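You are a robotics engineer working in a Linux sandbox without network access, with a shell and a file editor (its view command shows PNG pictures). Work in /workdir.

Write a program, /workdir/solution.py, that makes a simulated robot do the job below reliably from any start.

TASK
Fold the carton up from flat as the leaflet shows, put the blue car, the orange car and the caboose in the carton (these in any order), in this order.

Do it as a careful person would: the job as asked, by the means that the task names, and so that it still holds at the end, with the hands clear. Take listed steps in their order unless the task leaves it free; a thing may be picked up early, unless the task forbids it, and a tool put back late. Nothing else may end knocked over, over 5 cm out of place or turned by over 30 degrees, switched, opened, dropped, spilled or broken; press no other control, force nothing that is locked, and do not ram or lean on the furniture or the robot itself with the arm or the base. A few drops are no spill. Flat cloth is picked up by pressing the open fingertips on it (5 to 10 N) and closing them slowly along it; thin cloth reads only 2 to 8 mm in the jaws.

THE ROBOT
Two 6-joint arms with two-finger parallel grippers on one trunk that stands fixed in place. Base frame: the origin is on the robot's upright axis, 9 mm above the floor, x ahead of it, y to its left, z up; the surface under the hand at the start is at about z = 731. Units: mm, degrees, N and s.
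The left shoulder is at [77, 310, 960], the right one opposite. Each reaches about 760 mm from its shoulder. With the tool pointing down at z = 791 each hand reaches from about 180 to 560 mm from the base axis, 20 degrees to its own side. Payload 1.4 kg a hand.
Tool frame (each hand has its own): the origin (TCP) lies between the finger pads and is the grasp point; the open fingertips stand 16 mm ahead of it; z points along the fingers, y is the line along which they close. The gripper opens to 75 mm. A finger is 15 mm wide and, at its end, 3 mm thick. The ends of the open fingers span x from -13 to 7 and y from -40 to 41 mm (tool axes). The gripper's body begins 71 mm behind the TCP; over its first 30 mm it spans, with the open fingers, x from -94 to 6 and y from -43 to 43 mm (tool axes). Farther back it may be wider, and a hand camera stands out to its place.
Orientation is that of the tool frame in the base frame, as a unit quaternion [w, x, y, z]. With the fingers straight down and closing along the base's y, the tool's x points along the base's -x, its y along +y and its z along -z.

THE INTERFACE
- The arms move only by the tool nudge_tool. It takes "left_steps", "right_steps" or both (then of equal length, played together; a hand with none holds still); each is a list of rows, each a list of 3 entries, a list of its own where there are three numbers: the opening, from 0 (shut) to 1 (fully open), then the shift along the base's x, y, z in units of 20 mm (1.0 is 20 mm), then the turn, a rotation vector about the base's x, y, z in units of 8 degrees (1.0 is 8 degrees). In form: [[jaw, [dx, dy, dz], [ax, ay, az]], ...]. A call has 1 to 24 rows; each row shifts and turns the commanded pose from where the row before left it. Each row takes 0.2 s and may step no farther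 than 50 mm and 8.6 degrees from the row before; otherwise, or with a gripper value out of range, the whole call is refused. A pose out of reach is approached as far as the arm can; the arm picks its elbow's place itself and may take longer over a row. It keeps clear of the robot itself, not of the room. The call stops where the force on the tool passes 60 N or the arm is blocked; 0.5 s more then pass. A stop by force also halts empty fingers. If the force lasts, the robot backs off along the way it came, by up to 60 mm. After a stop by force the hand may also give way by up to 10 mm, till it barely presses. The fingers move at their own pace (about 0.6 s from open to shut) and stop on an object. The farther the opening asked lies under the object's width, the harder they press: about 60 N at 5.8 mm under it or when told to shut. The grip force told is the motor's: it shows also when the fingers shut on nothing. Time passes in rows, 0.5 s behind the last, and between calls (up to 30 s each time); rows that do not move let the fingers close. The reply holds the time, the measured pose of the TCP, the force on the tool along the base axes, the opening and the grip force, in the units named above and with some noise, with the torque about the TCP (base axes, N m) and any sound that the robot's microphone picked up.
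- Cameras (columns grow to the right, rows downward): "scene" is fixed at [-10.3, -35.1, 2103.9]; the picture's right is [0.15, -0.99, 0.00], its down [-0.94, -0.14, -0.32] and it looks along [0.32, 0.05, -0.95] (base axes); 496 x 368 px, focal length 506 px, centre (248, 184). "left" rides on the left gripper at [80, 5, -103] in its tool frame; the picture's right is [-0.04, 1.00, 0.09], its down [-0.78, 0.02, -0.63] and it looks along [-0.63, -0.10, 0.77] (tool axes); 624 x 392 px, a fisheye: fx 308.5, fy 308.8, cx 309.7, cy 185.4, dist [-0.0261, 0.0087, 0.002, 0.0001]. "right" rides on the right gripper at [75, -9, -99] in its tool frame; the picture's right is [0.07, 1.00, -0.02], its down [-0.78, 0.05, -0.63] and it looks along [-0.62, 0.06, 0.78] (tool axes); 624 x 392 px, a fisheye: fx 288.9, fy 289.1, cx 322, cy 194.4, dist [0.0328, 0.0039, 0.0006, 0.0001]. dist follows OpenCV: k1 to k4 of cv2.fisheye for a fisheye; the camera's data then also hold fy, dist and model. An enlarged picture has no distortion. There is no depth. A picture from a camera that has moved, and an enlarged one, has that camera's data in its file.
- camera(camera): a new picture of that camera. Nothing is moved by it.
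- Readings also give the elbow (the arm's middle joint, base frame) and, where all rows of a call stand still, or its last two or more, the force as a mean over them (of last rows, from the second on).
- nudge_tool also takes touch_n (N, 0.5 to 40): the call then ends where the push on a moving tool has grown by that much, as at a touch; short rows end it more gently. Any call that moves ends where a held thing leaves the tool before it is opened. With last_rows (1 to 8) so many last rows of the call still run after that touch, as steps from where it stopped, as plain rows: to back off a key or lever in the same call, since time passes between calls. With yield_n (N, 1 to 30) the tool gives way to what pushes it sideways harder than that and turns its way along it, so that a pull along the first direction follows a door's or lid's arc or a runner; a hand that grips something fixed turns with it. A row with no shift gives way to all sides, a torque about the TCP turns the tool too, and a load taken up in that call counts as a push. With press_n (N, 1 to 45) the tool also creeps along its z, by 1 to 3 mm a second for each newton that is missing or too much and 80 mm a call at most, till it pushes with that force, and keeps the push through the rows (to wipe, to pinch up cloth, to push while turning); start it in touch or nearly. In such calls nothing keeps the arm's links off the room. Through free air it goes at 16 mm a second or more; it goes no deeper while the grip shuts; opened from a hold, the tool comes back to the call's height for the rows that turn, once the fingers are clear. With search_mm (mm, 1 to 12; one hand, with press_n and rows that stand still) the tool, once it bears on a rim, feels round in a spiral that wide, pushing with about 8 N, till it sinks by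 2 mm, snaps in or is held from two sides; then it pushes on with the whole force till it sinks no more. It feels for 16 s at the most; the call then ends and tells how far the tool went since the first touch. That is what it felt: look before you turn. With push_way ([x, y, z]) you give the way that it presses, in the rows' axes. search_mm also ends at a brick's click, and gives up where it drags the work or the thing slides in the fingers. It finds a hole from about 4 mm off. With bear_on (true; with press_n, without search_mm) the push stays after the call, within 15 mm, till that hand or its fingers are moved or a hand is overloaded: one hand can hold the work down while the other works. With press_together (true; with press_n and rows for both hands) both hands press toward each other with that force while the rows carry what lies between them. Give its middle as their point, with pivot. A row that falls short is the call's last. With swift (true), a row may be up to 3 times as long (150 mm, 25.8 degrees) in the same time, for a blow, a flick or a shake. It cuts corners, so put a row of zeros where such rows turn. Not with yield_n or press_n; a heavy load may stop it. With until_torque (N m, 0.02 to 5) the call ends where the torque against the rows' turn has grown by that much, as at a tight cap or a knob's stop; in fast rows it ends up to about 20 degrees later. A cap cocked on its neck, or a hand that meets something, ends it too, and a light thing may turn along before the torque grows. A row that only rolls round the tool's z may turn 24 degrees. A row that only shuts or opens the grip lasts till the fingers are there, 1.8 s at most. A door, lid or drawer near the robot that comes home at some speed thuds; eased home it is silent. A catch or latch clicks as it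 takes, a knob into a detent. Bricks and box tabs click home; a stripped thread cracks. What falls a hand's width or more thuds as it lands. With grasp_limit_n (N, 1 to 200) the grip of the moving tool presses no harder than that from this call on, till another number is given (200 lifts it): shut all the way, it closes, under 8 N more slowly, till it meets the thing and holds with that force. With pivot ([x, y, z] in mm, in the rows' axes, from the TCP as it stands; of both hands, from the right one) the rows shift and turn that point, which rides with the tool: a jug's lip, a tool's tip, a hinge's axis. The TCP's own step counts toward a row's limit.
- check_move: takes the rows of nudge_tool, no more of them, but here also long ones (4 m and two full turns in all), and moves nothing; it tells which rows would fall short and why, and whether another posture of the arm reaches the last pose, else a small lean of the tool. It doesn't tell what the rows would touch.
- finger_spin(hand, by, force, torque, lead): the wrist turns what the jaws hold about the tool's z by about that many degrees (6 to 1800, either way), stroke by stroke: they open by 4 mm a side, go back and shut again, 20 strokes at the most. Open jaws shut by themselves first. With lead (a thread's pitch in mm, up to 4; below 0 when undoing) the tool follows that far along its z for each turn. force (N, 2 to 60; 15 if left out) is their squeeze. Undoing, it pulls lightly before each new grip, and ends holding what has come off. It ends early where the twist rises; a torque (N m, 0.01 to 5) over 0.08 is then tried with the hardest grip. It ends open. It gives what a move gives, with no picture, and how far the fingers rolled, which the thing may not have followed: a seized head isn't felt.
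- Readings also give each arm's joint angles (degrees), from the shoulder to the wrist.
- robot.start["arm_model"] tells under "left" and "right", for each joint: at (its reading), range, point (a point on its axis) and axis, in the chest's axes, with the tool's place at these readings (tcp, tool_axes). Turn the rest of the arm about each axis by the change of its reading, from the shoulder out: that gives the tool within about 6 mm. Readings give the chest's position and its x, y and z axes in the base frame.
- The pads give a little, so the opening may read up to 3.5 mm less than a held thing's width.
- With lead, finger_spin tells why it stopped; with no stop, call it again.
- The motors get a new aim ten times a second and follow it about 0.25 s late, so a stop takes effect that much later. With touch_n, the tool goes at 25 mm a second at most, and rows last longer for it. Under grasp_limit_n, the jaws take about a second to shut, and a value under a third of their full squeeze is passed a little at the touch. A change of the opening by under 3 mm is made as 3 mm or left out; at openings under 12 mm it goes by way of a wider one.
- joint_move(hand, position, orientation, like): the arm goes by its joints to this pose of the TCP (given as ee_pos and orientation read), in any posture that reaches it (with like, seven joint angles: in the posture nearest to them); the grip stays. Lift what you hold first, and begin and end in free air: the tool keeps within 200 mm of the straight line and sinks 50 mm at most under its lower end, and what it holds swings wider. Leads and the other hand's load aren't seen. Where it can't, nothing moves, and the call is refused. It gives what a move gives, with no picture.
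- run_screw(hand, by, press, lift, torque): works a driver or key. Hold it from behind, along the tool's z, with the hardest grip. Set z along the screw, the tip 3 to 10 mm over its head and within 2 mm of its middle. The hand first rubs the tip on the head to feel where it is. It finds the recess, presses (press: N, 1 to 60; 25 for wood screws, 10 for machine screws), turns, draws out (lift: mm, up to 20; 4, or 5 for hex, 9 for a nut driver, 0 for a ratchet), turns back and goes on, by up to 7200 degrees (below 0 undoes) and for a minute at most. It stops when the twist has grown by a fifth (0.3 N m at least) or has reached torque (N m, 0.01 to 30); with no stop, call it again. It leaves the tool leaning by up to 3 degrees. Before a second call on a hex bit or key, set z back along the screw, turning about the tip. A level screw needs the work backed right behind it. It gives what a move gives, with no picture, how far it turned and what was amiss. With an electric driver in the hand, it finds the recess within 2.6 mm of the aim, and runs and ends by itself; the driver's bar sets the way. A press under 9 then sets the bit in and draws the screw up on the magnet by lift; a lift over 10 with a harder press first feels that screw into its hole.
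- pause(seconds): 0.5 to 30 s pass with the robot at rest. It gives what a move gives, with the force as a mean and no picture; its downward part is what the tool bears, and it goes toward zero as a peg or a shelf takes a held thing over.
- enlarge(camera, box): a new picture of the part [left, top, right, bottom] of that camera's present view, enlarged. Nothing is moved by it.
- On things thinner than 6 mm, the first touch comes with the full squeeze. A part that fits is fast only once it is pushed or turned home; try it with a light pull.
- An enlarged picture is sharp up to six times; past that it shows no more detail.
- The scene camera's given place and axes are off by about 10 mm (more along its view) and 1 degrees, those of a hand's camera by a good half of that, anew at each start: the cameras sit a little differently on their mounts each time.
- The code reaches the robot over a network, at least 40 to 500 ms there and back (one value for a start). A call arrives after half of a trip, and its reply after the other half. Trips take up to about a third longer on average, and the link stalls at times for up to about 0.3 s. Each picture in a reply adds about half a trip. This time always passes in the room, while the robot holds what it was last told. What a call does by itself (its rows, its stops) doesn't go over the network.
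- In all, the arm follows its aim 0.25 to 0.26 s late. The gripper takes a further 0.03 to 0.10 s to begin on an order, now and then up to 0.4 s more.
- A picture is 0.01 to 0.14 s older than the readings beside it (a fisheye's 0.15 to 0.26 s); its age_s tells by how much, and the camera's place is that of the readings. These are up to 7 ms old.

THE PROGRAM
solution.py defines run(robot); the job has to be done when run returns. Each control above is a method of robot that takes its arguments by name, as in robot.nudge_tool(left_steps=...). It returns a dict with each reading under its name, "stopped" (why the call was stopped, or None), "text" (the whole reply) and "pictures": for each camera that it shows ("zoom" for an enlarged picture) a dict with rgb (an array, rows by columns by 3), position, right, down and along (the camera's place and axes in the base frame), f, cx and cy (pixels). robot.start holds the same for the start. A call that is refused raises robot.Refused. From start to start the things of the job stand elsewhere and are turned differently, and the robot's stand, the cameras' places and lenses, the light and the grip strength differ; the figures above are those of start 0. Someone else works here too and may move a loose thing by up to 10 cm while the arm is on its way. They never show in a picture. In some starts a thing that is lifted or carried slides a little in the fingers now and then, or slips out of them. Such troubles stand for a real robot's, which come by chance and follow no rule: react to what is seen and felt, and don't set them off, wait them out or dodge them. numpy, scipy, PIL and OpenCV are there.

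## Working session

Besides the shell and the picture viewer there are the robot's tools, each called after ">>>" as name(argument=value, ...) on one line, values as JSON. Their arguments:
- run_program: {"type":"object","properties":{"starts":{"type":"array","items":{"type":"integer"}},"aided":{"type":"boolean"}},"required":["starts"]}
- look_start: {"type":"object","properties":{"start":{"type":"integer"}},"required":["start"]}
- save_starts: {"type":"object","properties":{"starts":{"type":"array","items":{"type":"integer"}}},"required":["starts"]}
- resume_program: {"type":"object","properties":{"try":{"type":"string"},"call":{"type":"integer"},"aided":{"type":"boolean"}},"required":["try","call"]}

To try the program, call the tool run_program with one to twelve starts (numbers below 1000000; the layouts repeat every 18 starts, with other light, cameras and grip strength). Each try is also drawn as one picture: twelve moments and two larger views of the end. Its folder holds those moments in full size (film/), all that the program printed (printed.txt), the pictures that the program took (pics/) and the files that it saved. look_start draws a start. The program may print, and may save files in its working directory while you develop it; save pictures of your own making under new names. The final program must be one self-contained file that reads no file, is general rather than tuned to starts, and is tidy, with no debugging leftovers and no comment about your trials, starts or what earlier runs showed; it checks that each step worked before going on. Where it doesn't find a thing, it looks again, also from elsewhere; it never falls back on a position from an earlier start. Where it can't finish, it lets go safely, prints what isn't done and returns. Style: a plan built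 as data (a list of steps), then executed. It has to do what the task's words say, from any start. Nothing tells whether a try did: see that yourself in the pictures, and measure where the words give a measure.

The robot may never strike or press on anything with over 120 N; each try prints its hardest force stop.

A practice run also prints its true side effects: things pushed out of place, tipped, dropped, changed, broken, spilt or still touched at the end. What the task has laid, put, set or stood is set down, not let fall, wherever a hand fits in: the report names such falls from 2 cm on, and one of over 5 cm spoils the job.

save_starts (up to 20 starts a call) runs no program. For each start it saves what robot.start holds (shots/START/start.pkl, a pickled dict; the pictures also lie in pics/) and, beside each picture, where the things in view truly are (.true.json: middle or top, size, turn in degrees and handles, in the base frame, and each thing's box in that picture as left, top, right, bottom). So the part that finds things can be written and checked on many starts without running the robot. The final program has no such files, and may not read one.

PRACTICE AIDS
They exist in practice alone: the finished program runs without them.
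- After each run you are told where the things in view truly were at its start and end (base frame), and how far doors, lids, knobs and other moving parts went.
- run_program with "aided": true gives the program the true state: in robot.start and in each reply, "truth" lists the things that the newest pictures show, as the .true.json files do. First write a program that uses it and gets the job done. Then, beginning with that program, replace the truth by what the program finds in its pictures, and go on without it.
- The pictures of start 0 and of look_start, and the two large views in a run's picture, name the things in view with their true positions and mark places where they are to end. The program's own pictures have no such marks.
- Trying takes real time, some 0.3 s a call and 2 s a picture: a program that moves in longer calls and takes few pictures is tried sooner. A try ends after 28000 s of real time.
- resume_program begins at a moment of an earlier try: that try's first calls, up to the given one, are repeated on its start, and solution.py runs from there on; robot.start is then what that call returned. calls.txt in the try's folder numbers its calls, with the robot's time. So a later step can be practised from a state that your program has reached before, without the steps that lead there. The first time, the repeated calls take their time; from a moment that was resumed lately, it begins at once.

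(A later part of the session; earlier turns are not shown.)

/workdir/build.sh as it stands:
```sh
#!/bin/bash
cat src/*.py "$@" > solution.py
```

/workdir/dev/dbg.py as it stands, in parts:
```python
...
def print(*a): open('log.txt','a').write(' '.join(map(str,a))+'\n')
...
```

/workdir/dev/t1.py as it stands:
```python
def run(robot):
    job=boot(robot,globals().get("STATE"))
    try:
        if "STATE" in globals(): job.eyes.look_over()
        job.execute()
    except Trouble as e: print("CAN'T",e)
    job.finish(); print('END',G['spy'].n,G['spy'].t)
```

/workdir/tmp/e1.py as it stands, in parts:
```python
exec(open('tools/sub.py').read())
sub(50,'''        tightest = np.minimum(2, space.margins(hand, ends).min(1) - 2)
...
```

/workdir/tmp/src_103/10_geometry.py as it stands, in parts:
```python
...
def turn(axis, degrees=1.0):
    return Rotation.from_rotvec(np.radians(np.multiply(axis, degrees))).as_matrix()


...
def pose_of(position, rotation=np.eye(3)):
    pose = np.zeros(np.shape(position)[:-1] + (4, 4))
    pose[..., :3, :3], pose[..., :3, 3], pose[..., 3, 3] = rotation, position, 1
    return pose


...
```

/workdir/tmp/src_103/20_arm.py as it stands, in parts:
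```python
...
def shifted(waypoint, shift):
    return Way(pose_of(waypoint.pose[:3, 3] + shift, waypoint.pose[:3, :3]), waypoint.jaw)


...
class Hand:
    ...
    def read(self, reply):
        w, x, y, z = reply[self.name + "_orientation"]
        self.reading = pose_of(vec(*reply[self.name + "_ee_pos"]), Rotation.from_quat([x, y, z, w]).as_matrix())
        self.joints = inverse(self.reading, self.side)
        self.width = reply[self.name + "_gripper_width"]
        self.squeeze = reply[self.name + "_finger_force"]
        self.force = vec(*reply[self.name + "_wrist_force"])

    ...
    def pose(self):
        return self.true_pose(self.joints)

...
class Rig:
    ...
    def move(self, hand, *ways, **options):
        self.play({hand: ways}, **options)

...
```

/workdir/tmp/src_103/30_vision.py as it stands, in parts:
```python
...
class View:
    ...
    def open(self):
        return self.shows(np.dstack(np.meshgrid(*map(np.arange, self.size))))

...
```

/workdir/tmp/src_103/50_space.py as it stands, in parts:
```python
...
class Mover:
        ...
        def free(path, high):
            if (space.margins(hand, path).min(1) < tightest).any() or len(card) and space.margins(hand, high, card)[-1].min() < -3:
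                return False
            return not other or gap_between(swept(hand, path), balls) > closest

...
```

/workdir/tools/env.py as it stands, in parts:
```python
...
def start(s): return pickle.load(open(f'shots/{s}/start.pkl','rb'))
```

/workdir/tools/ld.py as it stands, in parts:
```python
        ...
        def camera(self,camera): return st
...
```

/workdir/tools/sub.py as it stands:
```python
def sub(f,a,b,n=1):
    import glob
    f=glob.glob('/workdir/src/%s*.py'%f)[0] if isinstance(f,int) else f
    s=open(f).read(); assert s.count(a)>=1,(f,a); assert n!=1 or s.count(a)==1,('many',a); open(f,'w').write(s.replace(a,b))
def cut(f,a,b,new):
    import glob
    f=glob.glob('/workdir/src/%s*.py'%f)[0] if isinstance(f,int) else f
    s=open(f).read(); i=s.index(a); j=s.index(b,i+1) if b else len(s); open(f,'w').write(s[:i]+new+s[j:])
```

```bash
cd /workdir; cat src/47_cars.py; grep -n "def \|^class " src/30_vision.py src/60_eyes.py; sed -n '/def apparent_car(/,/^$/p' src/60_eyes.py; sed -n '/^class View/,/def project/p' src/30_vision.py
```

```text
# ---------------------------------------------------------------- the cars

# The overall size, the lengths of roof and body, the height of the eaves, and the width of the walkway on the roof.
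Model = namedtuple("Model", "size roof body eaves walkway")
MODELS = {
    "blue car": Model(vec(152, 36, 46), 143, 143, 43, 6),
    "orange car": Model(vec(152, 36, 48), 143, 143, 45, 6),
    "caboose": Model(vec(137, 36, 50), 131, 108, 38, 0),
}
WHEELS, UNDERFRAME = 4.0, 11.0
NEARBY = vec(0, -1, 1, -2, 2)
# A level box round a car, x along its length; roll is 0 on its wheels and 90 or -90 on its side.
Car = namedtuple("Car", "pose size roll", defaults=[0])


def beside(car, points):
    """How far points lie outside a car, as seen from above."""
    return box_distance(within(car.pose, points)[..., :2], -car.size[:2] / 2, car.size[:2] / 2)


def footprint(car):
    """Points that fill a car's outline, at half its height."""
    return carry(car.pose, vec(*product(np.linspace(-0.5, 0.5, 9), np.linspace(-0.5, 0.5, 5), [0])) * car.size)


def past_cars(view, cars):
    """The same picture without what these cars, and the one in its hand, hide."""
    load = [view.hand.load._replace(pose=view.hand.pose @ view.hand.load.pose)] if view.hand.load else []
    return view.past(carry(car.pose, vec(*product((-0.5, 0.5), repeat=3)) * car.size) for car in [*cars, *load])


def ramp(values, none, full):
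    return np.clip((values - none) / (full - none), 0, 1)


def car_paints(view, name, card):
    """How well each pixel suits the car's own colour and its grey roof (from -1 to 1), and whether it is in view.

    Shaded card is as grey as a roof, so grey tells little within the outline of the card points.
    """
    outside = copy(view)
    outside.hidden = 0 * view.hidden
    outside.hide(card, 0)
    red, green, blue = view.colours(0.8)
    redder, bluer = red - green, blue - green
    colour = {
        "blue car": ramp(bluer, 0.15, 0.3) * ramp(redder, -0.05, -0.2),
        "orange car": ramp(redder, 0.27, 0.38) * ramp(bluer + redder / 2, -0.04, -0.16),
        "caboose": ramp(redder, 0.4, 0.6) * ramp(redder + bluer, 0.1, 0.3)}[name]
    neutral = ramp(np.hypot(redder - 0.02, bluer + 0.05), 0.21, 0.12)
    grey = neutral * ramp(green, -0.25, -0.42) * ramp(green, -2.1, -1.7) * (1 - 0.6 * outside.hidden)
    foreign = (1 - cv2.dilate(colour, np.ones((5, 5)))) * (1 - neutral) * ramp(np.max([red, green, blue], 0), -1.8, -1.3)
    return np.array([colour - 0.7 * foreign - 0.2 * neutral, 0.8 * grey - foreign - 0.2, np.ones_like(grey)]) * view.open()


def car_skin(model):
    """Points on a car's roof, sides and ends, their normals times their weights, and which of them are grey."""
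    half, skin = model.size[1] / 2 - 0.7, []
    heights, across = np.linspace(UNDERFRAME + 2.5, model.eaves - 2.5, 5), np.linspace(2.5 - half, half - 2.5, 7)
    for x, y in product(np.linspace(3 - model.roof / 2, model.roof / 2 - 3, 20), across):
        walkway = abs(y) < model.walkway / 2
        skin.append((x, y, model.eaves + 1.5, 0, 0, 3 if walkway else 1, not walkway))
    for sign, z in product((1, -1), heights):
        skin += [(x, sign * half, z, 0, sign, 0, 0) for x in np.linspace(3 - model.body / 2, model.body / 2 - 3, 20)]
        skin += [(sign * model.body / 2, y, z, sign, 0, 0, 0) for y in across]
    skin = np.array(skin, float)
    return skin[:, :3] - model.size * Z / 2, skin[:, 3:6], skin[:, 6].astype(int)


class CarSearch:
    """Looks for one car in a set of pictures. A guess is x and y on the board, yaw, roll and scale."""

    def __init__(self, name, views, space):
        self.model, self.space = MODELS[name], space
        self.views = [past_cars(view, space.without([name]).cars.values()) for view in views]
        self.paints = [car_paints(view, name, space.card()) for view in self.views]
        self.skin = car_skin(self.model)

    def boxes(self, guesses):
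        """The poses and sizes of the guessed cars, each borne by what lies under its two trucks."""
        space, sizes = self.space, np.where(guesses[:, 3:4] == 0, self.model.size, self.model.size[[0, 2, 1]]) * guesses[:, 4:]
        feet, turns = guesses[:, :3] * (1, 1, 0), axis_turns(2, np.radians(guesses[:, 2]))
        off_board = np.mean([(np.abs(feet + end * turns[..., 0])[:, :2] > BOARD_HALF).any(1) for end in (-50, 50)], 0)
        in_carton = (np.abs(within(space.carton, carry(space.board, feet))[:, :2]) < INSIDE).all(1)
        heights = np.where(in_carton, CARD, -BOARD_THICKNESS * off_board) + sizes[:, 2] / 2
        return space.board @ pose_of(feet + np.outer(heights, Z), turns), sizes

    def car_at(self, guess):
        (pose,), (size,) = self.boxes(guess[None])
        return Car(pose, size, guess[3])

    def scores(self, guesses, thin=1):
        """For each guess, the evidence for it, how much of the car's own colour shows, and how much of the car is in view."""
        points, normals, grey = (values[::thin] for values in self.skin)
        poses = self.boxes(guesses)[0]
        turns = (poses[:, :3, :3] @ axis_turns(0, np.radians(guesses[:, 3]))).transpose(0, 2, 1)
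        scales, sums = guesses[:, None, 4:], 0
        points, normals = scales * points @ turns + poses[:, None, :3, 3], scales**2 * normals @ turns
        for view, paints in zip(self.views, self.paints):
            sight, cells = view.pose[:3, 3] - points, view.cells(points)
            weights = np.maximum((sight * normals).sum(-1), 0) * view.focal[0] / (sight**2).sum(-1)
            fits = paints[(grey, *cells)]
            sums += (weights * [fits, np.maximum(fits, 0) * (1 - grey), paints[2][cells]]).sum(-1)
        return sums

    def best_near(self, guess, *steps, thin=1):
        changes = vec(*product(*steps))
        changes = changes[abs(guess[4] + changes[:, 4] - 1) < 0.11]
        scores = self.scores(guess + changes, thin)[0] - norm(changes) / 10 / thin
        return scores.max(), guess + changes[scores.argmax()]

    def hot_spots(self):
        """The places on and around the board over which the pictures show most of the car's colour."""
        places = np.stack(np.meshgrid(np.arange(-230, 291, 5), np.arange(-560, 561, 5), [30]), -1)[:, :, 0]
        points = carry(self.space.board, places)
        heat = blurred(sum(np.maximum(paints[0], 0)[view.cells(points)] for view, paints in zip(self.views, self.paints)), 4)
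        least = max(heat.max() / 4, 0.01)
        for _ in range(4):
            if heat.max() > least:
                spot = places.reshape(-1, 3)[heat.argmax()]
                heat[norm(places - spot) < 80] = 0
                yield spot[:2]

    def find(self):
        coarse, found = range(-48, 49, 8), []
        for spot, roll in product(self.hot_spots(), (0, 90, -90)):
            _, guess = self.best_near(vec(*spot, 90, roll, 1), coarse, coarse, range(-90, 90, 10), [0], [0], thin=4)
            for steps in np.outer((6, 3, 1.5, 0.8), NEARBY):
                score, guess = self.best_near(guess, steps, steps, steps, [0], [0] if self.model.walkway else steps[:3] / 100)
            if score > 20 and self.scores(guess[None])[1] > 4:
                found.append((score - 8 * (roll != 0), guess))
        return self.car_at(max(found, key=first_of)[1]) if found else None

    def follow(self, car):
        """The car as it now shows near its last place; None if that place is in view and the car has left it."""
        place = np.linalg.inv(self.space.board) @ car.pose
        guess = vec(*place[:2, 3], yaw_of(place), car.roll, np.clip(car.size[0] / self.model.size[0], 0.9, 1.1))
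        due = self.scores(guess[None])[2, 0]
        if due < 60:
            return car
        for steps in np.outer((4, 1.5, 0.6), NEARBY):
            score, guess = self.best_near(guess, steps, steps, steps, [0], [0])
        DBG3(self, score, due, self.car_at(guess), car)
        return self.car_at(guess) if score > 0.05 * due else None


src/30_vision.py:9:class View:
src/30_vision.py:12:    def __init__(self, picture):
src/30_vision.py:25:    def project(self, points, pose=None):
src/30_vision.py:33:    def shows(self, pixels):
src/30_vision.py:39:    def open(self):
src/30_vision.py:42:    def cells(self, points):
src/30_vision.py:47:    def hide(self, points, margin):
src/30_vision.py:53:    def past(self, bodies):
src/30_vision.py:62:    def hide_balls(self, centres, radii):
src/30_vision.py:68:    def take_white(self, points):
src/30_vision.py:80:    def colours(self, blur, floor=6):
src/30_vision.py:86:    def paleness(self):
src/30_vision.py:90:    def whiteness(self):
src/30_vision.py:96:def blurred(image, sigma):
src/30_vision.py:100:def sample(image, pixels, method=cv2.INTER_LINEAR):
src/30_vision.py:106:def edge_frames(view, points, tangents, pose=None):
src/30_vision.py:113:def snap_to_edges(view, image, points, tangents, pose, reach):
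src/30_vision.py:128:def robust_fit(misses, values, spread, tolerance):
src/30_vision.py:139:def fit_camera(view, points, tangents, pose, reaches):
src/30_vision.py:145:        def misses(trial):
src/30_vision.py:156:def find_fingertips(views, expected):
src/30_vision.py:176:def greenness(view):
src/30_vision.py:182:def match_outline(views, images, frame, outline, span, yaws, cell):
src/60_eyes.py:9:def sight_blank(view, guess, span, yaws):
src/60_eyes.py:18:class Eyes:
src/60_eyes.py:21:    def __init__(self, rig, space, mover):
src/60_eyes.py:27:    def viewpoints(self, hand, targets, distances=(220, 340), aside=-np.inf):
src/60_eyes.py:48:    def go_to_best(self, options, extra_costs):
src/60_eyes.py:54:    def go_apart(self, options, taken, axes):
src/60_eyes.py:62:    def steady_view(self, hand):
src/60_eyes.py:66:    def look_round(self, hand, targets, distances, shunned=(), axes=np.eye(3)):
src/60_eyes.py:74:    def find_board(self, views):
src/60_eyes.py:85:    def calibrate(self, sightings):
src/60_eyes.py:93:        def misses(values):
src/60_eyes.py:110:    def gather_sightings(self, hand, count, span, yaws):
src/60_eyes.py:121:    def take_stock(self, sightings, overhead):
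src/60_eyes.py:132:    def survey(self):
src/60_eyes.py:150:    def find_cars(self, names):
src/60_eyes.py:162:    def locate_car(self, name):
src/60_eyes.py:176:    def apparent_car(self, hand, name):
src/60_eyes.py:184:    def step_back(self):
src/60_eyes.py:192:    def inspect(self):
src/60_eyes.py:213:    def look_over(self):
src/60_eyes.py:224:    def apparent_carton(self, hand, held):
    def apparent_car(self, hand, name):
        """Where a car lies for the hand that hovers over it."""
        known = self.space.cars[name]
        car = CarSearch(name, [self.steady_view(hand)], self.space).follow(known)
        if not car or norm(within(known.pose, car.pose[:3, 3]) / (20, 12, 15)) > 1:
            raise Trouble("the %s isn't where it was" % name)
        return car

class View:
    """A picture and the lens that took it."""

    def __init__(self, picture):
        self.rgb = np.asarray(picture["rgb"], np.float32)
        axes = np.column_stack([picture["right"], picture["down"], picture["along"]])
        self.told = pose_of(vec(*picture["position"]), turn(turn_vector(axes)))
        self.pose = self.told
        self.focal = vec(picture["f"], picture.get("fy") or picture["f"])
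        self.centre = vec(picture["cx"], picture["cy"])
        self.bulge = vec(*picture["dist"]) if picture.get("model") == "fisheye" else None
        self.size = vec(*self.rgb.shape[1::-1])
        self.hidden = np.zeros(self.rgb.shape[:2], np.uint8)
        self.cast = PLAIN_CAST
        self.hand = self.joints = self.mount = None

    def project(self, points, pose=None):
```

```bash
cd /workdir; cat > solution.py <<'EOF'
import numpy as np
from scipy.spatial.transform import Rotation as Ro
def show(tag,r):
    print(tag,r['right_ee_pos'],r['right_gripper_width'],r['right_wrist_force'],*[(t['centre'],t['yaw'],t['tilt']) for t in r.get('truth',[]) if t['name']=='orange car'])
def run(robot):
    j=(robot.start['right_gripper_width']+7)/75
    R=Ro.from_quat(np.roll(robot.start['right_orientation'],-1)).as_matrix(); y=R[:,1]; print(R.round(2))
    def go(tag,rows):
        show(tag,robot.nudge_tool(right_steps=[[j,[0,0,z/20],(y*a/8).tolist()] for z,a in rows]))
    robot.camera(camera='right')
    go('dip',[(0,0),(0,0),(-3,0),(-3,0),(-3,0),(0,0),(0,-5),(0,-5),(0,0),(0,5),(0,5)]+[(10,0)]*3)
    robot.camera(camera='right')
    go('up',[(10,0)]*3)
EOF
```

```text
(no output)
```

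>>> resume_program(try="108_start101", call=644, aided=true)

```text
start 101: the program ran to its end; ended at 1412 s after 4 calls; force stops 0; side effects: none; picture: runs/111_start101/film.png
truly, at the start (base frame, mm): carton middle [429.0, -65.0, 742.0], turned -114.0 degrees; blue car middle [286.0, -329.0, 765.0], turned 141.0 degrees; carton inside top [433.0, -66.0, 744.0], turned -114.0 degrees; orange car middle [293.0, -425.0, 766.0], turned -13.0 degrees; caboose middle [520.0, 222.0, 768.0], turned -26.0 degrees; carton right inner wall middle [343.0, -254.0, 742.0], turned to 0.0 degrees (shut 90.0, open 0.0); carton right wall top middle [357.0, -224.0, 742.0], turned to 0.0 degrees (shut 90.0, open 0.0); carton right outer wall middle [371.0, -193.0, 742.0], turned to 0.0 degrees (shut 90.0, open 0.0); carton right front ear middle [269.0, -150.0, 742.0], turned to 0.0 degrees (shut 90.0, open 0.0); carton right back ear middle [470.0, -242.0, 742.0], turned to 0.0 degrees (shut 90.0, open 0.0); carton front wall middle [327.0, -18.0, 742.0], turned to 0.0 degrees (shut 90.0, open 0.0); stock box kit board middle [433.0, -65.0, 736.0], turned -122.0 degrees; carton back wall middle [531.0, -111.0, 742.0], turned to 0.0 degrees (shut 90.0, open 0.0); carton left front ear middle [388.0, 113.0, 742.0], turned to 0.0 degrees (shut 90.0, open 0.0); carton left inner wall middle [516.0, 125.0, 742.0], turned to 0.0 degrees (shut 90.0, open 0.0); carton left wall top middle [502.0, 95.0, 742.0], turned to 0.0 degrees (shut 90.0, open 0.0)
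truly, at the end (base frame, mm): carton middle [401.0, -88.0, 742.0], turned -82.0 degrees; blue car middle [459.0, -81.0, 768.0], turned -82.0 degrees; carton inside top [404.0, -87.0, 744.0], turned -82.0 degrees; orange car middle [355.0, -86.0, 769.0], turned 97.0 degrees; caboose middle [519.0, 221.0, 768.0], turned -26.0 degrees; carton front wall middle [319.0, -99.0, 773.0], turned to 89.0 degrees (shut 90.0, open 0.0); carton left wall top middle [386.0, 19.0, 803.0], turned to 89.4 degrees (shut 90.0, open 0.0); carton right wall top middle [415.0, -194.0, 803.0], turned to 90.4 degrees (shut 90.0, open 0.0); carton left front ear middle [341.0, 13.0, 772.0], turned to 89.7 degrees (shut 90.0, open 0.0); carton right front ear middle [371.0, -200.0, 772.0], turned to 89.7 degrees (shut 90.0, open 0.0); stock box kit board middle [432.0, -66.0, 736.0], turned -122.0 degrees; carton left inner wall middle [386.0, 15.0, 773.0], turned to 89.9 degrees (shut 90.0, open 0.0); carton right inner wall middle [415.0, -190.0, 773.0], turned to 88.9 degrees (shut 90.0, open 0.0); carton left outer wall middle [385.0, 23.0, 773.0], turned to 89.5 degrees (shut 90.0, open 0.0); carton right outer wall middle [416.0, -198.0, 773.0], turned to 89.5 degrees (shut 90.0, open 0.0); carton back wall middle [481.0, -76.0, 773.0], turned to 90.0 degrees (shut 90.0, open 0.0)
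truly, parts that move: carton right inner wall turns from 90 (shut) to 0 (open) degrees: 0 at the start, 0 to 88.9 on the way, 88.9 at the end; carton right wall top turns from 90 (shut) to 0 (open) degrees: 0 at the start, 0 to 90.4 on the way, 90.4 at the end; carton right outer wall turns from 90 (shut) to 0 (open) degrees: 0 at the start, 0 to 89.5 on the way, 89.5 at the end; carton right front ear turns from 90 (shut) to 0 (open) degrees: 0 at the start, 0 to 89.7 on the way, 89.7 at the end; carton right back ear turns from 90 (shut) to 0 (open) degrees: 0 at the start, 0 to 0 on the way, 0 at the end; carton front wall turns from 90 (shut) to 0 (open) degrees: 0 at the start, 0 to 89.2 on the way, 89 at the end; carton back wall turns from 90 (shut) to 0 (open) degrees: 0 at the start, 0 to 90.1 on the way, 90 at the end; carton left front ear turns from 90 (shut) to 0 (open) degrees: 0 at the start, 0 to 89.7 on the way, 89.7 at the end
[[ 0.02 -1.    0.05]
 [-1.   -0.02  0.06]
 [-0.06 -0.05 -1.  ]]
dip [346.3, -82.1, 809.3] 42.2 [1.3, 0.7, -3.7] ([355.0, -86.0, 769.0], 97.0, 0)
up [347.0, -81.5, 838.6] 42.2 [0.6, 0.4, -4.4] ([355.0, -86.0, 769.0], 97.0, 0)
```

```bash
cd /workdir; ls runs/111_start101/pics runs/109_start101/pics; python3 tools/mont.py tmp/m.png 2 1 runs/111_start101/pics/*right*.png; sed -n '/def steady_view/,/^$/p' src/60_eyes.py; sed -n '/    def project/,/^def blurred/p' src/30_vision.py; sed -n '/def find_cars/,$p' src/60_eyes.py
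```

```text
runs/109_start101/pics:
699_zoom.json
699_zoom.png
701_zoom.json
701_zoom.png
704_zoom.json
704_zoom.png

runs/111_start101/pics:
700_right.json
700_right.png
702_right.json
702_right.png
    def steady_view(self, hand):
        self.rig.move(hand, *[hand.goal] * 3)
        return self.rig.hand_view(hand)

    def project(self, points, pose=None):
        local = within(self.pose if pose is None else pose, points)
        if self.bulge is None:
            return self.centre + self.focal * local[..., :2] / np.maximum(local[..., 2:], 1)
        angle = np.arctan2(norm(local[..., :2]), local[..., 2])
        radius = angle * np.polyval(np.r_[self.bulge[::-1], 1], np.minimum(angle, 1.3)**2)
        return self.centre + self.focal * unit(local[..., :2]) * radius[..., None]

    def shows(self, pixels):
        inside = ((pixels > 3) & (pixels < self.size - 4)).all(-1)
        if self.bulge is not None:
            inside &= norm((pixels - self.centre) / self.focal) < 0.98
        return inside & (sample(self.hidden, pixels, cv2.INTER_NEAREST) == 0)

    def open(self):
        return self.shows(np.dstack(np.meshgrid(*map(np.arange, self.size))))

    def cells(self, points):
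        """The rows and columns in which points appear; those outside come to lie on the hidden border."""
        column, row = np.moveaxis(np.clip(self.project(points).round(), 0, self.size - 1).astype(int), -1, 0)
        return row, column

    def hide(self, points, margin):
        """Marks the outline of a convex body as not showing what lies behind it."""
        hull = cv2.convexHull(np.clip(self.project(points), -3000, 3000).astype(np.int32))
        cv2.fillConvexPoly(self.hidden, hull, 1)
        cv2.polylines(self.hidden, [hull], True, 1, 2 * margin + 1)

    def past(self, bodies):
        """The same picture with these convex bodies marked as hiding what lies behind them."""
        masked = copy(self)
        masked.hidden = self.hidden.copy()
        for points in bodies:
            if len(ahead := points[within(self.pose, points)[:, 2] > 10]) > 0.9 * len(points):
                masked.hide(ahead, 1)
        return masked

    def hide_balls(self, centres, radii):
        local = within(self.pose, centres)
        ahead = local[:, 2] > 0.3 * norm(local)
        for centre, radius in zip(centres[ahead], radii[ahead]):
            self.hide(centre + 0.9 * radius * vec(*product((-1, 1), repeat=3)), 2)

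    def take_white(self, points):
        """Takes the colour cast and brightness from points on plain card; the grey fingers help out where it glares."""
        pixels = self.project(points)
        colours = np.log(sample(self.rgb, pixels)[self.shows(pixels)] + 6)
        if len(colours) > 10:
            self.cast = np.median(colours[colours.min(1) >= np.median(colours.min(1))], 0)
        glares = self.cast > np.log(GLARE + 6)
        if self.hand and glares.any():
            grey = np.median(np.log(sample(blurred(self.rgb, 3), self.project(FINGER_FACES, self.mount)) + 10), 0)
            gain = (self.cast - grey)[~glares | glares.all()].mean()
            self.cast = np.where(glares, np.maximum(self.cast, grey + gain), self.cast)

    def colours(self, blur, floor=6):
        """The logarithms of red, green and blue, as compared with white card; one that glares counts as the strongest."""
        rgb = blurred(self.rgb, blur)
        colours = np.log(rgb + floor) - self.cast
        return np.moveaxis(np.where(rgb > GLARE, colours.max(2, keepdims=True), colours), -1, 0)

    def paleness(self):
        """High on well-lit card; low on the mat, the table, the cars and the robot's hands."""
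        return np.log(self.rgb.min(2) + 20)

    def whiteness(self):
        """Like paleness, but also for card in the shade; it needs the colour cast."""
        colours = self.colours(0.6, 12)
        return 0.9 * np.tanh(colours.min(0) / 0.9) - 1.5 * np.ptp(colours, axis=0)


def blurred(image, sigma):
    def find_cars(self, names):
        """Searches both ends of the board, and then its middle and the table round it, till the cars are found."""
        space, views = self.space, []
        for name in names:
            space.cars.pop(name, None)
        for xs, ys in (((-140, 170), (240, 470)), ((-160, 170), (0, 240)), ((-220, 0), (150, 520)), ((0, 240), (150, 520))):
            for hand in self.rig.hands:
                if missing := [name for name in names if name not in space.cars]:
                    area = vec(*product(np.linspace(*xs, 6), hand.side * np.linspace(*ys, 5), [25]))
                    views += self.look_round(hand, carry(space.board, area), (270, 380))
                    space.cars.update({name: car for name in missing if (car := CarSearch(name, views, space).find())})

    def locate_car(self, name):
        """Measures a car from close by; if it isn't where it was last seen, searches for it first."""
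        space = self.space
        for search in (name not in space.cars, True):
            if search:
                self.find_cars([name])
            if car := space.cars.get(name):
                hand = self.rig.left if car.pose[1, 3] > 0 else self.rig.right
                views = self.look_round(hand, footprint(car), (200, 280), [car.pose[:3, 3]], car.pose[:3, 1:2])
                if car := CarSearch(name, views, space).find():
                    space.cars[name] = car
                    return car
        raise Trouble("the %s can't be found" % name)

    def apparent_car(self, hand, name):
        """Where a car lies for the hand that hovers over it."""
        known = self.space.cars[name]
        car = CarSearch(name, [self.steady_view(hand)], self.space).follow(known)
        if not car or norm(within(known.pose, car.pose[:3, 3]) / (20, 12, 15)) > 1:
            raise Trouble("the %s isn't where it was" % name)
        return car

    def step_back(self):
        """Each hand goes to its own side of the carton; gives what their cameras then see."""
        space, taken = self.space, []
        targets = carry(space.carton, rim_points(space.folds, space.folds)[::4])
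        for hand in self.rig.hands:
            taken.append(self.go_apart(self.viewpoints(hand, targets, (250, 350), 120)[:120], taken, space.carton[:3, :1]))
        return [self.rig.hand_view(self.rig.left), self.steady_view(self.rig.right)]

    def inspect(self):
        """Finds where the carton lies and how far each crease is folded; gives the pictures that show it."""
        space, views, shade = self.space, [], 0.1 * bool(self.space.packed())
        for enough in (0.82 - shade, 0.7 - shade, 0.55):
            views = views[-2:] + self.step_back()
            matches = []
            for wide, folds in product((False, True), (space.folds, self.folds_seen)):
                matches.append(Match([past_cars(view, space.cars.values()) for view in views], space.carton, folds))
                matches[-1].measure(wide)
                match = max(matches, key=Match.evidence)
                if match.share() + shade > (0.89 if len(matches) == 1 else 0.75):
                    break
            DBG4(match, len(matches))
            if match.share() > enough:
                space.move_carton(match.carton)
                space.folds, self.folds_seen = match.folds, dict(match.folds)
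                for view, picture in zip(views, match.pictures):
                    view.pose = picture.view.pose
                return views
        raise Trouble("the carton can't be made out")

    def look_over(self):
        """Measures the carton, and looks for any car that the same pictures miss at its place."""
        space, views = self.space, self.inspect()
        for name, car in list(space.cars.items()):
            seen, inside = CarSearch(name, views, space).follow(car), name in space.packed()
            if not seen:
                with suppress(Trouble):
                    seen = self.locate_car(name)
            if seen or inside:
                space.cars[name] = seen or car

    def apparent_carton(self, hand, held):
        """Where the carton lies for this hand, now that it is close: that takes out the errors of this posture."""
        match = Match([past_cars(self.steady_view(hand), self.space.cars.values())], self.space.carton, self.space.folds)
        match.refine((12, 8, 4, 2), 2)
        DBG2(match, hand)
        self.in_doubt = match.share() < 0.5 and not held and not self.in_doubt
        if self.in_doubt:
            raise Trouble("the carton isn't where it was")
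        if match.share() < 0.65:
            return self.space.carton
        return hand.pose @ np.linalg.inv(nudged(hand.pose, match.slips[0])) @ match.carton
```

View /workdir/tmp/m.png

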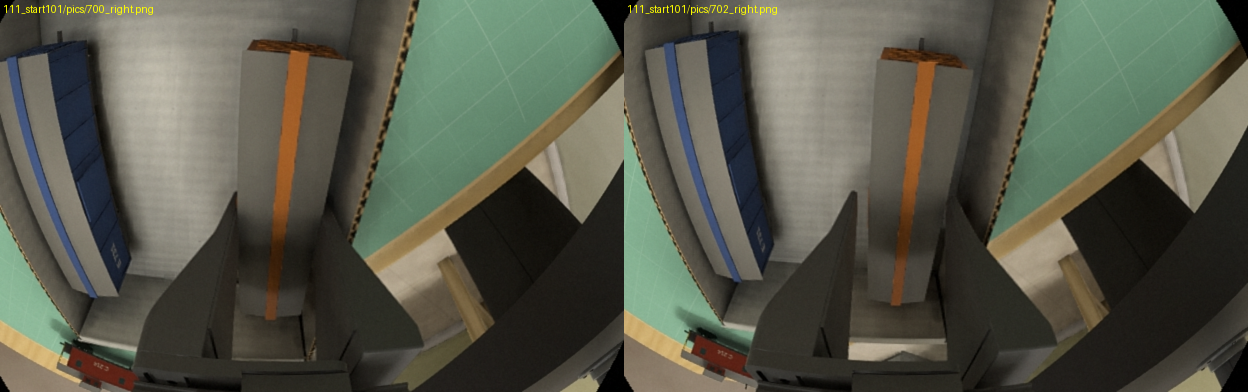

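```bash
cd /workdir; sed -n '/def put_down/,/def move_car/p' src/75_packing.py; cat src/50_space.py
```

```text
    def put_down(self, name, hand, above, near, low):
        """Lowers the car till its wheels bear and opens the jaws a little; a dip frees a roof's edge that clings to a pad."""
        try:
            if not self.holds_car(hand, name):
                raise Trouble("the %s isn't in the fingers" % name)
            self.rig.move(hand, near, shifted(low, 10 * Z), step=8)
            DBG('near', hand, self.space.carton, 0, low)
            self.rig.move(hand, *[shifted(low, -3 * Z)] * 2, step=4)
            DBG('low', hand, self.space.carton, 0, low)
        finally:
            self.release(name, hand)
        free = hand.goal._replace(jaw=hand.width + LET_GO)
        self.rig.move(hand, *[shifted(free, rise * Z) for rise in (0, 0, -3, -6, -9, -9, 30)], above._replace(jaw=free.jaw), step=10)
        DBG('up', hand, self.space.carton, 0, above)

    def move_car(self, name, places, arrive):
# ---------------------------------------------------------------- room to move

FINGER_COUNT = 2 * len(FINGER_BALLS)
HAND_COUNT = FINGER_COUNT + len(HAND_BALLS)
HEADROOM = 65.0
# So many of the margins concern only the robot itself, which has the last word on them.
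OWN_MARGINS = 8


class Space:
    """What is known of the things on the table, and how much room they leave the arms."""

    def __init__(self, carton, board):
        self.carton, self.board = carton, board
        self.folds = {panel: 0.0 for panel in WALLS + EARS + OUTERS + INNERS}
        self.cars = {}
        self.random, self.restlessness = np.random.default_rng(0), 0.0

    def without(self, names):
        """The same space with these cars left out."""
        rest = copy(self)
        rest.cars = {name: car for name, car in self.cars.items() if name not in names}
        return rest

    def packed(self):
        """The names of the cars that lie within the carton's walls."""
        return [name for name, car in self.cars.items() if (np.abs(within(self.carton, car.pose[:3, 3])[:2]) < INSIDE).all()]

    def handles(self):
        """The walls that stand high enough to take the carton by."""
        return [wall for wall in WALLS if self.folds[wall] > 45]

    def move_carton(self, pose):
        """The carton now lies at this pose, and what is in it has gone along."""
        change = pose @ np.linalg.inv(self.carton)
        self.cars.update({name: self.cars[name]._replace(pose=change @ self.cars[name].pose) for name in self.packed()})
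        self.carton = pose

    def card(self):
        """Points on the rims of all panels."""
        return carry(self.carton, rim_points(PANELS, self.folds))

    def standing(self, without=()):
        """Points on the rims of the panels that have left the mat."""
        points = rim_points([panel for panel in self.folds if panel not in without], self.folds)
        return carry(self.carton, points[points[:, 2] > 20])

    def margins(self, hand, ways, card=()):
        """The mm left before a joint's end, the robot's body, the room, each car (halved) and the card, at each waypoint."""
        jaws = [w.jaw for w in ways]
        gaps = []
        for posture in hand.postures(ways)[1:]:
            centres, radii = arm_balls(posture, jaws, hand.side)
            gaps.append(np.degrees(np.minimum(posture - JOINT_LOW, JOINT_HIGH - posture)) * (3, 3, 1, 3, 3, 3))
            gaps += [box_distance(centres, *box) - radii for box in (BEAM, TRUNK)]
        for side in (1, -1):
            gaps.append((norm(centres - SHOULDER * (1, side, 1)) - radii - 75)[:, :HAND_COUNT + 2])
        gaps = [gap - hand.wariness for gap in gaps]
        x, y, z = np.moveaxis(within(self.board, centres), -1, 0)
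        leaflet = np.maximum(np.maximum((178 - x) * cos(30) + z * sin(30), z - 285), np.abs(y) - 270)
        gaps += [leaflet - radii, 545 - np.abs(y) - radii, (z - radii - 5)[:, FINGER_COUNT:]]
        for car in self.cars.values():
            gaps.append((box_distance(within(car.pose, centres), -car.size / 2, car.size / 2) - radii) / 2)
        if len(card):
            nearest = cdist(centres[:, :HAND_COUNT].reshape(-1, 3), card).min(1)
            gaps.append(nearest.reshape(len(ways), -1) - radii[:HAND_COUNT])
        return np.array([gap.min(1) for gap in gaps])

    def rank(self, options, card=(), enough=15.0):
        """The options that have room, best first: their cost grows as the room gets tight."""
        ranked = []
        for hand in {option.hand for option in options}:
            own = [option for option in options if option.hand is hand]
            margins = self.margins(hand, [w for option in own for w in option.ways], card).min(0)
            least = np.minimum.reduceat(margins, np.cumsum([0] + [len(option.ways) for option in own[:-1]]))
            extras = 40 * np.maximum(0, 1 - least / enough)**2 + self.random.uniform(0, self.restlessness, len(own))
            ranked += [option._replace(cost=option.cost + extra) for option, extra, room in zip(own, extras, least) if room > 0]
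        return sorted(ranked, key=lambda option: option.cost)

    def rests(self, hand, balls=None):
        """Places to wait on the hand's own side, clear of the given balls; best first."""
        rests = [Option(abs(y - 340) / 10 + abs(x - 290) / 10, hand, [Way(pose_of(vec(x, hand.side * y, 950), downward()), hand.jaw)])
                 for x, y in product((230, 290, 340), range(180, 501, 40))]
        return [rest for rest in self.rank(rests) if balls is None or gap_between(swept(hand, rest.ways), balls) > 25]

    def raised(self, hand, low):
        """Waypoints at travelling height over the given one, drawn aside as far as the reach needs; best first."""
        top = max([self.board[2, 3] + 60, *self.standing()[:, 2]])
        rise = max(0.0, top + HEADROOM + 30 * bool(hand.load) - low.pose[2, 3])
        inward = unit((SHOULDER * (1, hand.side, 1) - low.pose[:3, 3]) * (1, 1, 0))
        options = []
        for pull, away, tip in product((0, 20, -20, 45, -45, 80, 120), (0, 50), (0, 10, 20, 35)):
            shift = rise * Z + pull * inward + away * hand.side * Y
            pose = nudged(low.pose, np.r_[shift, tip * np.cross(Z, inward)])
            options.append(Option(abs(pull) / 2 + away / 6 + tip, hand, [Way(pose, low.jaw)]))
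        return [option.ways[0] for option in self.rank(options)]


# One way of doing a thing: what speaks against it, who does it, its waypoints, and what else was chosen.
Option = namedtuple("Option", "cost hand ways choice", defaults=[None])
NO_EFFORT = Option(0, None, None)


def cost_of(option):
    return option.cost


def best(options):
    if not options:
        raise NoRoom("the hands have no room for it")
    return min(options, key=cost_of)


def swept(hand, ways):
    """Balls that fill the arm at these waypoints, where it is commanded to be and where it is."""
    centres, radii = arm_balls(np.vstack(hand.postures(ways)[1:]), [w.jaw for w in ways] * 2, hand.side)
    return centres.reshape(2, -1, 3), np.tile(radii + hand.wariness / 2, len(ways))


def ball_gaps(first, second):
    """The room to spare between each ball of one arm and the other arm."""
    return np.min([(cdist(a, b) - second[1]).min(1) for a, b in zip(first[0], second[0])], 0) - first[1] - 12


def gap_between(first, second):
    return ball_gaps(first, second).min()


def joint_path(hand, first, last):
    """Waypoints along the straight line between two postures."""
    ends = hand.solve([first, last])[0]
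    count = int(np.degrees(np.abs(ends[1] - ends[0]).max()) / 12) + 2
    return [Way(hand.true_pose(joints), last.jaw) for joints in np.linspace(*ends, count)[1:-1]] + [last]


def line_path(first, last):
    count = int(norm(last.pose[:3, 3] - first.pose[:3, 3]) / 35) + 2
    return [Way(pose, last.jaw) for pose in poses_between(first.pose, last.pose, count)[1:]]


class Mover:
    """Takes the hands from place to place through free air."""

    def __init__(self, rig, space):
        self.rig, self.space = rig, space

    def routes(self, hand, goal, other=None):
        """Free ways to the goal, the shortest first; they keep clear of the other hand if that is given."""
        space, ends = self.space, [hand.here, goal]
        card, balls = space.standing(), other and swept(other, [other.here])
        tightest = np.minimum(2, space.margins(hand, ends).min(1) - 2)
        tightest[:OWN_MARGINS] -= 7
        closest = other and min(0, gap_between(swept(hand, ends), balls) - 2)

        def free(path, high):
            if (space.margins(hand, path).min(1) < tightest).any() or len(card) and space.margins(hand, high, card)[-1].min() < -3:
                return False
            return not other or gap_between(swept(hand, path), balls) > closest

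        direct = line_path(hand.here, goal)
        short = len(direct) < 3 and norm(change_between(hand.pose, goal.pose)[3:]) < 45
        if (short or hand.load) and free(direct, direct):
            yield direct
        detours = [[]] + [[Way(pose_of(vec(x, hand.side * y, 960), downward()), goal.jaw)]
                          for y, x in product((120, 220, 320), (360, 300))]
        starts, stops = (space.raised(hand, end) or [end] for end in ends)
        for stride, detour in product((1, 7), detours):
            for start, stop in product(starts[::stride][:2], stops[::stride][:2]):
                corners = [start, *detour, stop]
                across = [w for pair in zip(corners, corners[1:]) for w in joint_path(hand, *pair)]
                path = line_path(hand.here, start) + across + line_path(stop, goal)
                if free(path, across):
                    yield path
                    break

    def go(self, hand, goal):
        """Takes the first way to the goal that the robot itself allows; tells whether there was one."""
        if goal.jaw < hand.jaw - 10:
            self.rig.move(hand, hand.goal._replace(jaw=goal.jaw))
        for path in self.routes(hand, goal, self.rig.other(hand)):
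            if self.rig.allows(hand, path):
                self.rig.move(hand, *path)
                return True
        return False

    def withdraw(self, hand, balls=None):
        """Takes the hand back to its own side, clear of the given balls; tells whether there was a way."""
        return any(self.go(hand, rest.ways[0]) for rest in self.space.rests(hand, balls)[::3])

    def travel(self, hand, ways, other_stays=False):
        """Goes to the first waypoint, with the other hand clear of the way there and of those that follow."""
        other = self.rig.other(hand)
        for _ in range(4):
            clear = other_stays or gap_between(swept(hand, ways), swept(other, [other.here])) > 20
            if clear and self.go(hand, ways[0]):
                return
            needed = swept(hand, ways + next(self.routes(hand, ways[0]), []))
            if not (not other_stays and self.withdraw(other, needed) or self.withdraw(hand)):
                break
        hand.wariness += 8
        raise Trouble("no free way for the %s hand" % hand.name)

    def back_off(self):
        """Both hands stop pressing, let go and rise clear of the work."""
        low = [hand for hand in self.rig.hands if hand.pose[2, 3] < self.space.board[2, 3] + 110]
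        for rise, opening in ((5, 0), (0, 16), (80, 0)):
            for hand in low:
                jaw = min(hand.width + opening, FULL_JAW) if opening else hand.jaw
                with suppress(Trouble):
                    self.rig.move(hand, *[shifted(hand.here, rise * Z)._replace(jaw=jaw)] * 2, step=15)
```

```bash
cd /workdir; cat > tmp/ed.py <<'EOF'
exec(open('tools/sub.py').read())
sub(75,'''"""Lowers the car till its wheels bear and opens the jaws a little; a dip frees a roof's edge that clings to a pad."""''',
'''"""Lowers the car till its wheels bear and opens the jaws a little; a dip and a rock free a roof that clings to a pad."""''')
sub(75,'''        self.rig.move(hand, *[shifted(free, rise * Z) for rise in (0, 0, -3, -6, -9, -9, 30)], above._replace(jaw=free.jaw), step=10)
''','''        dip = [shifted(free, -depth * Z) for depth in (0, 0, 3, 6, 9, 9)]
        rocked = free._replace(pose=dip[-1].pose @ pose_of(0 * Z, turn(Y, -10 if free.pose[2, 0] > -0.05 else 10)))
        self.rig.move(hand, *dip, rocked, rocked, dip[-1], shifted(free, 30 * Z), above._replace(jaw=free.jaw), step=10)
''')
EOF
python3 tmp/ed.py; ./build.sh dev/dbg.py dev/t1.py; python3 -c "compile(open('solution.py').read(),'s','exec')"; cp -r src tmp/src_112
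```

```text
(no output)
```

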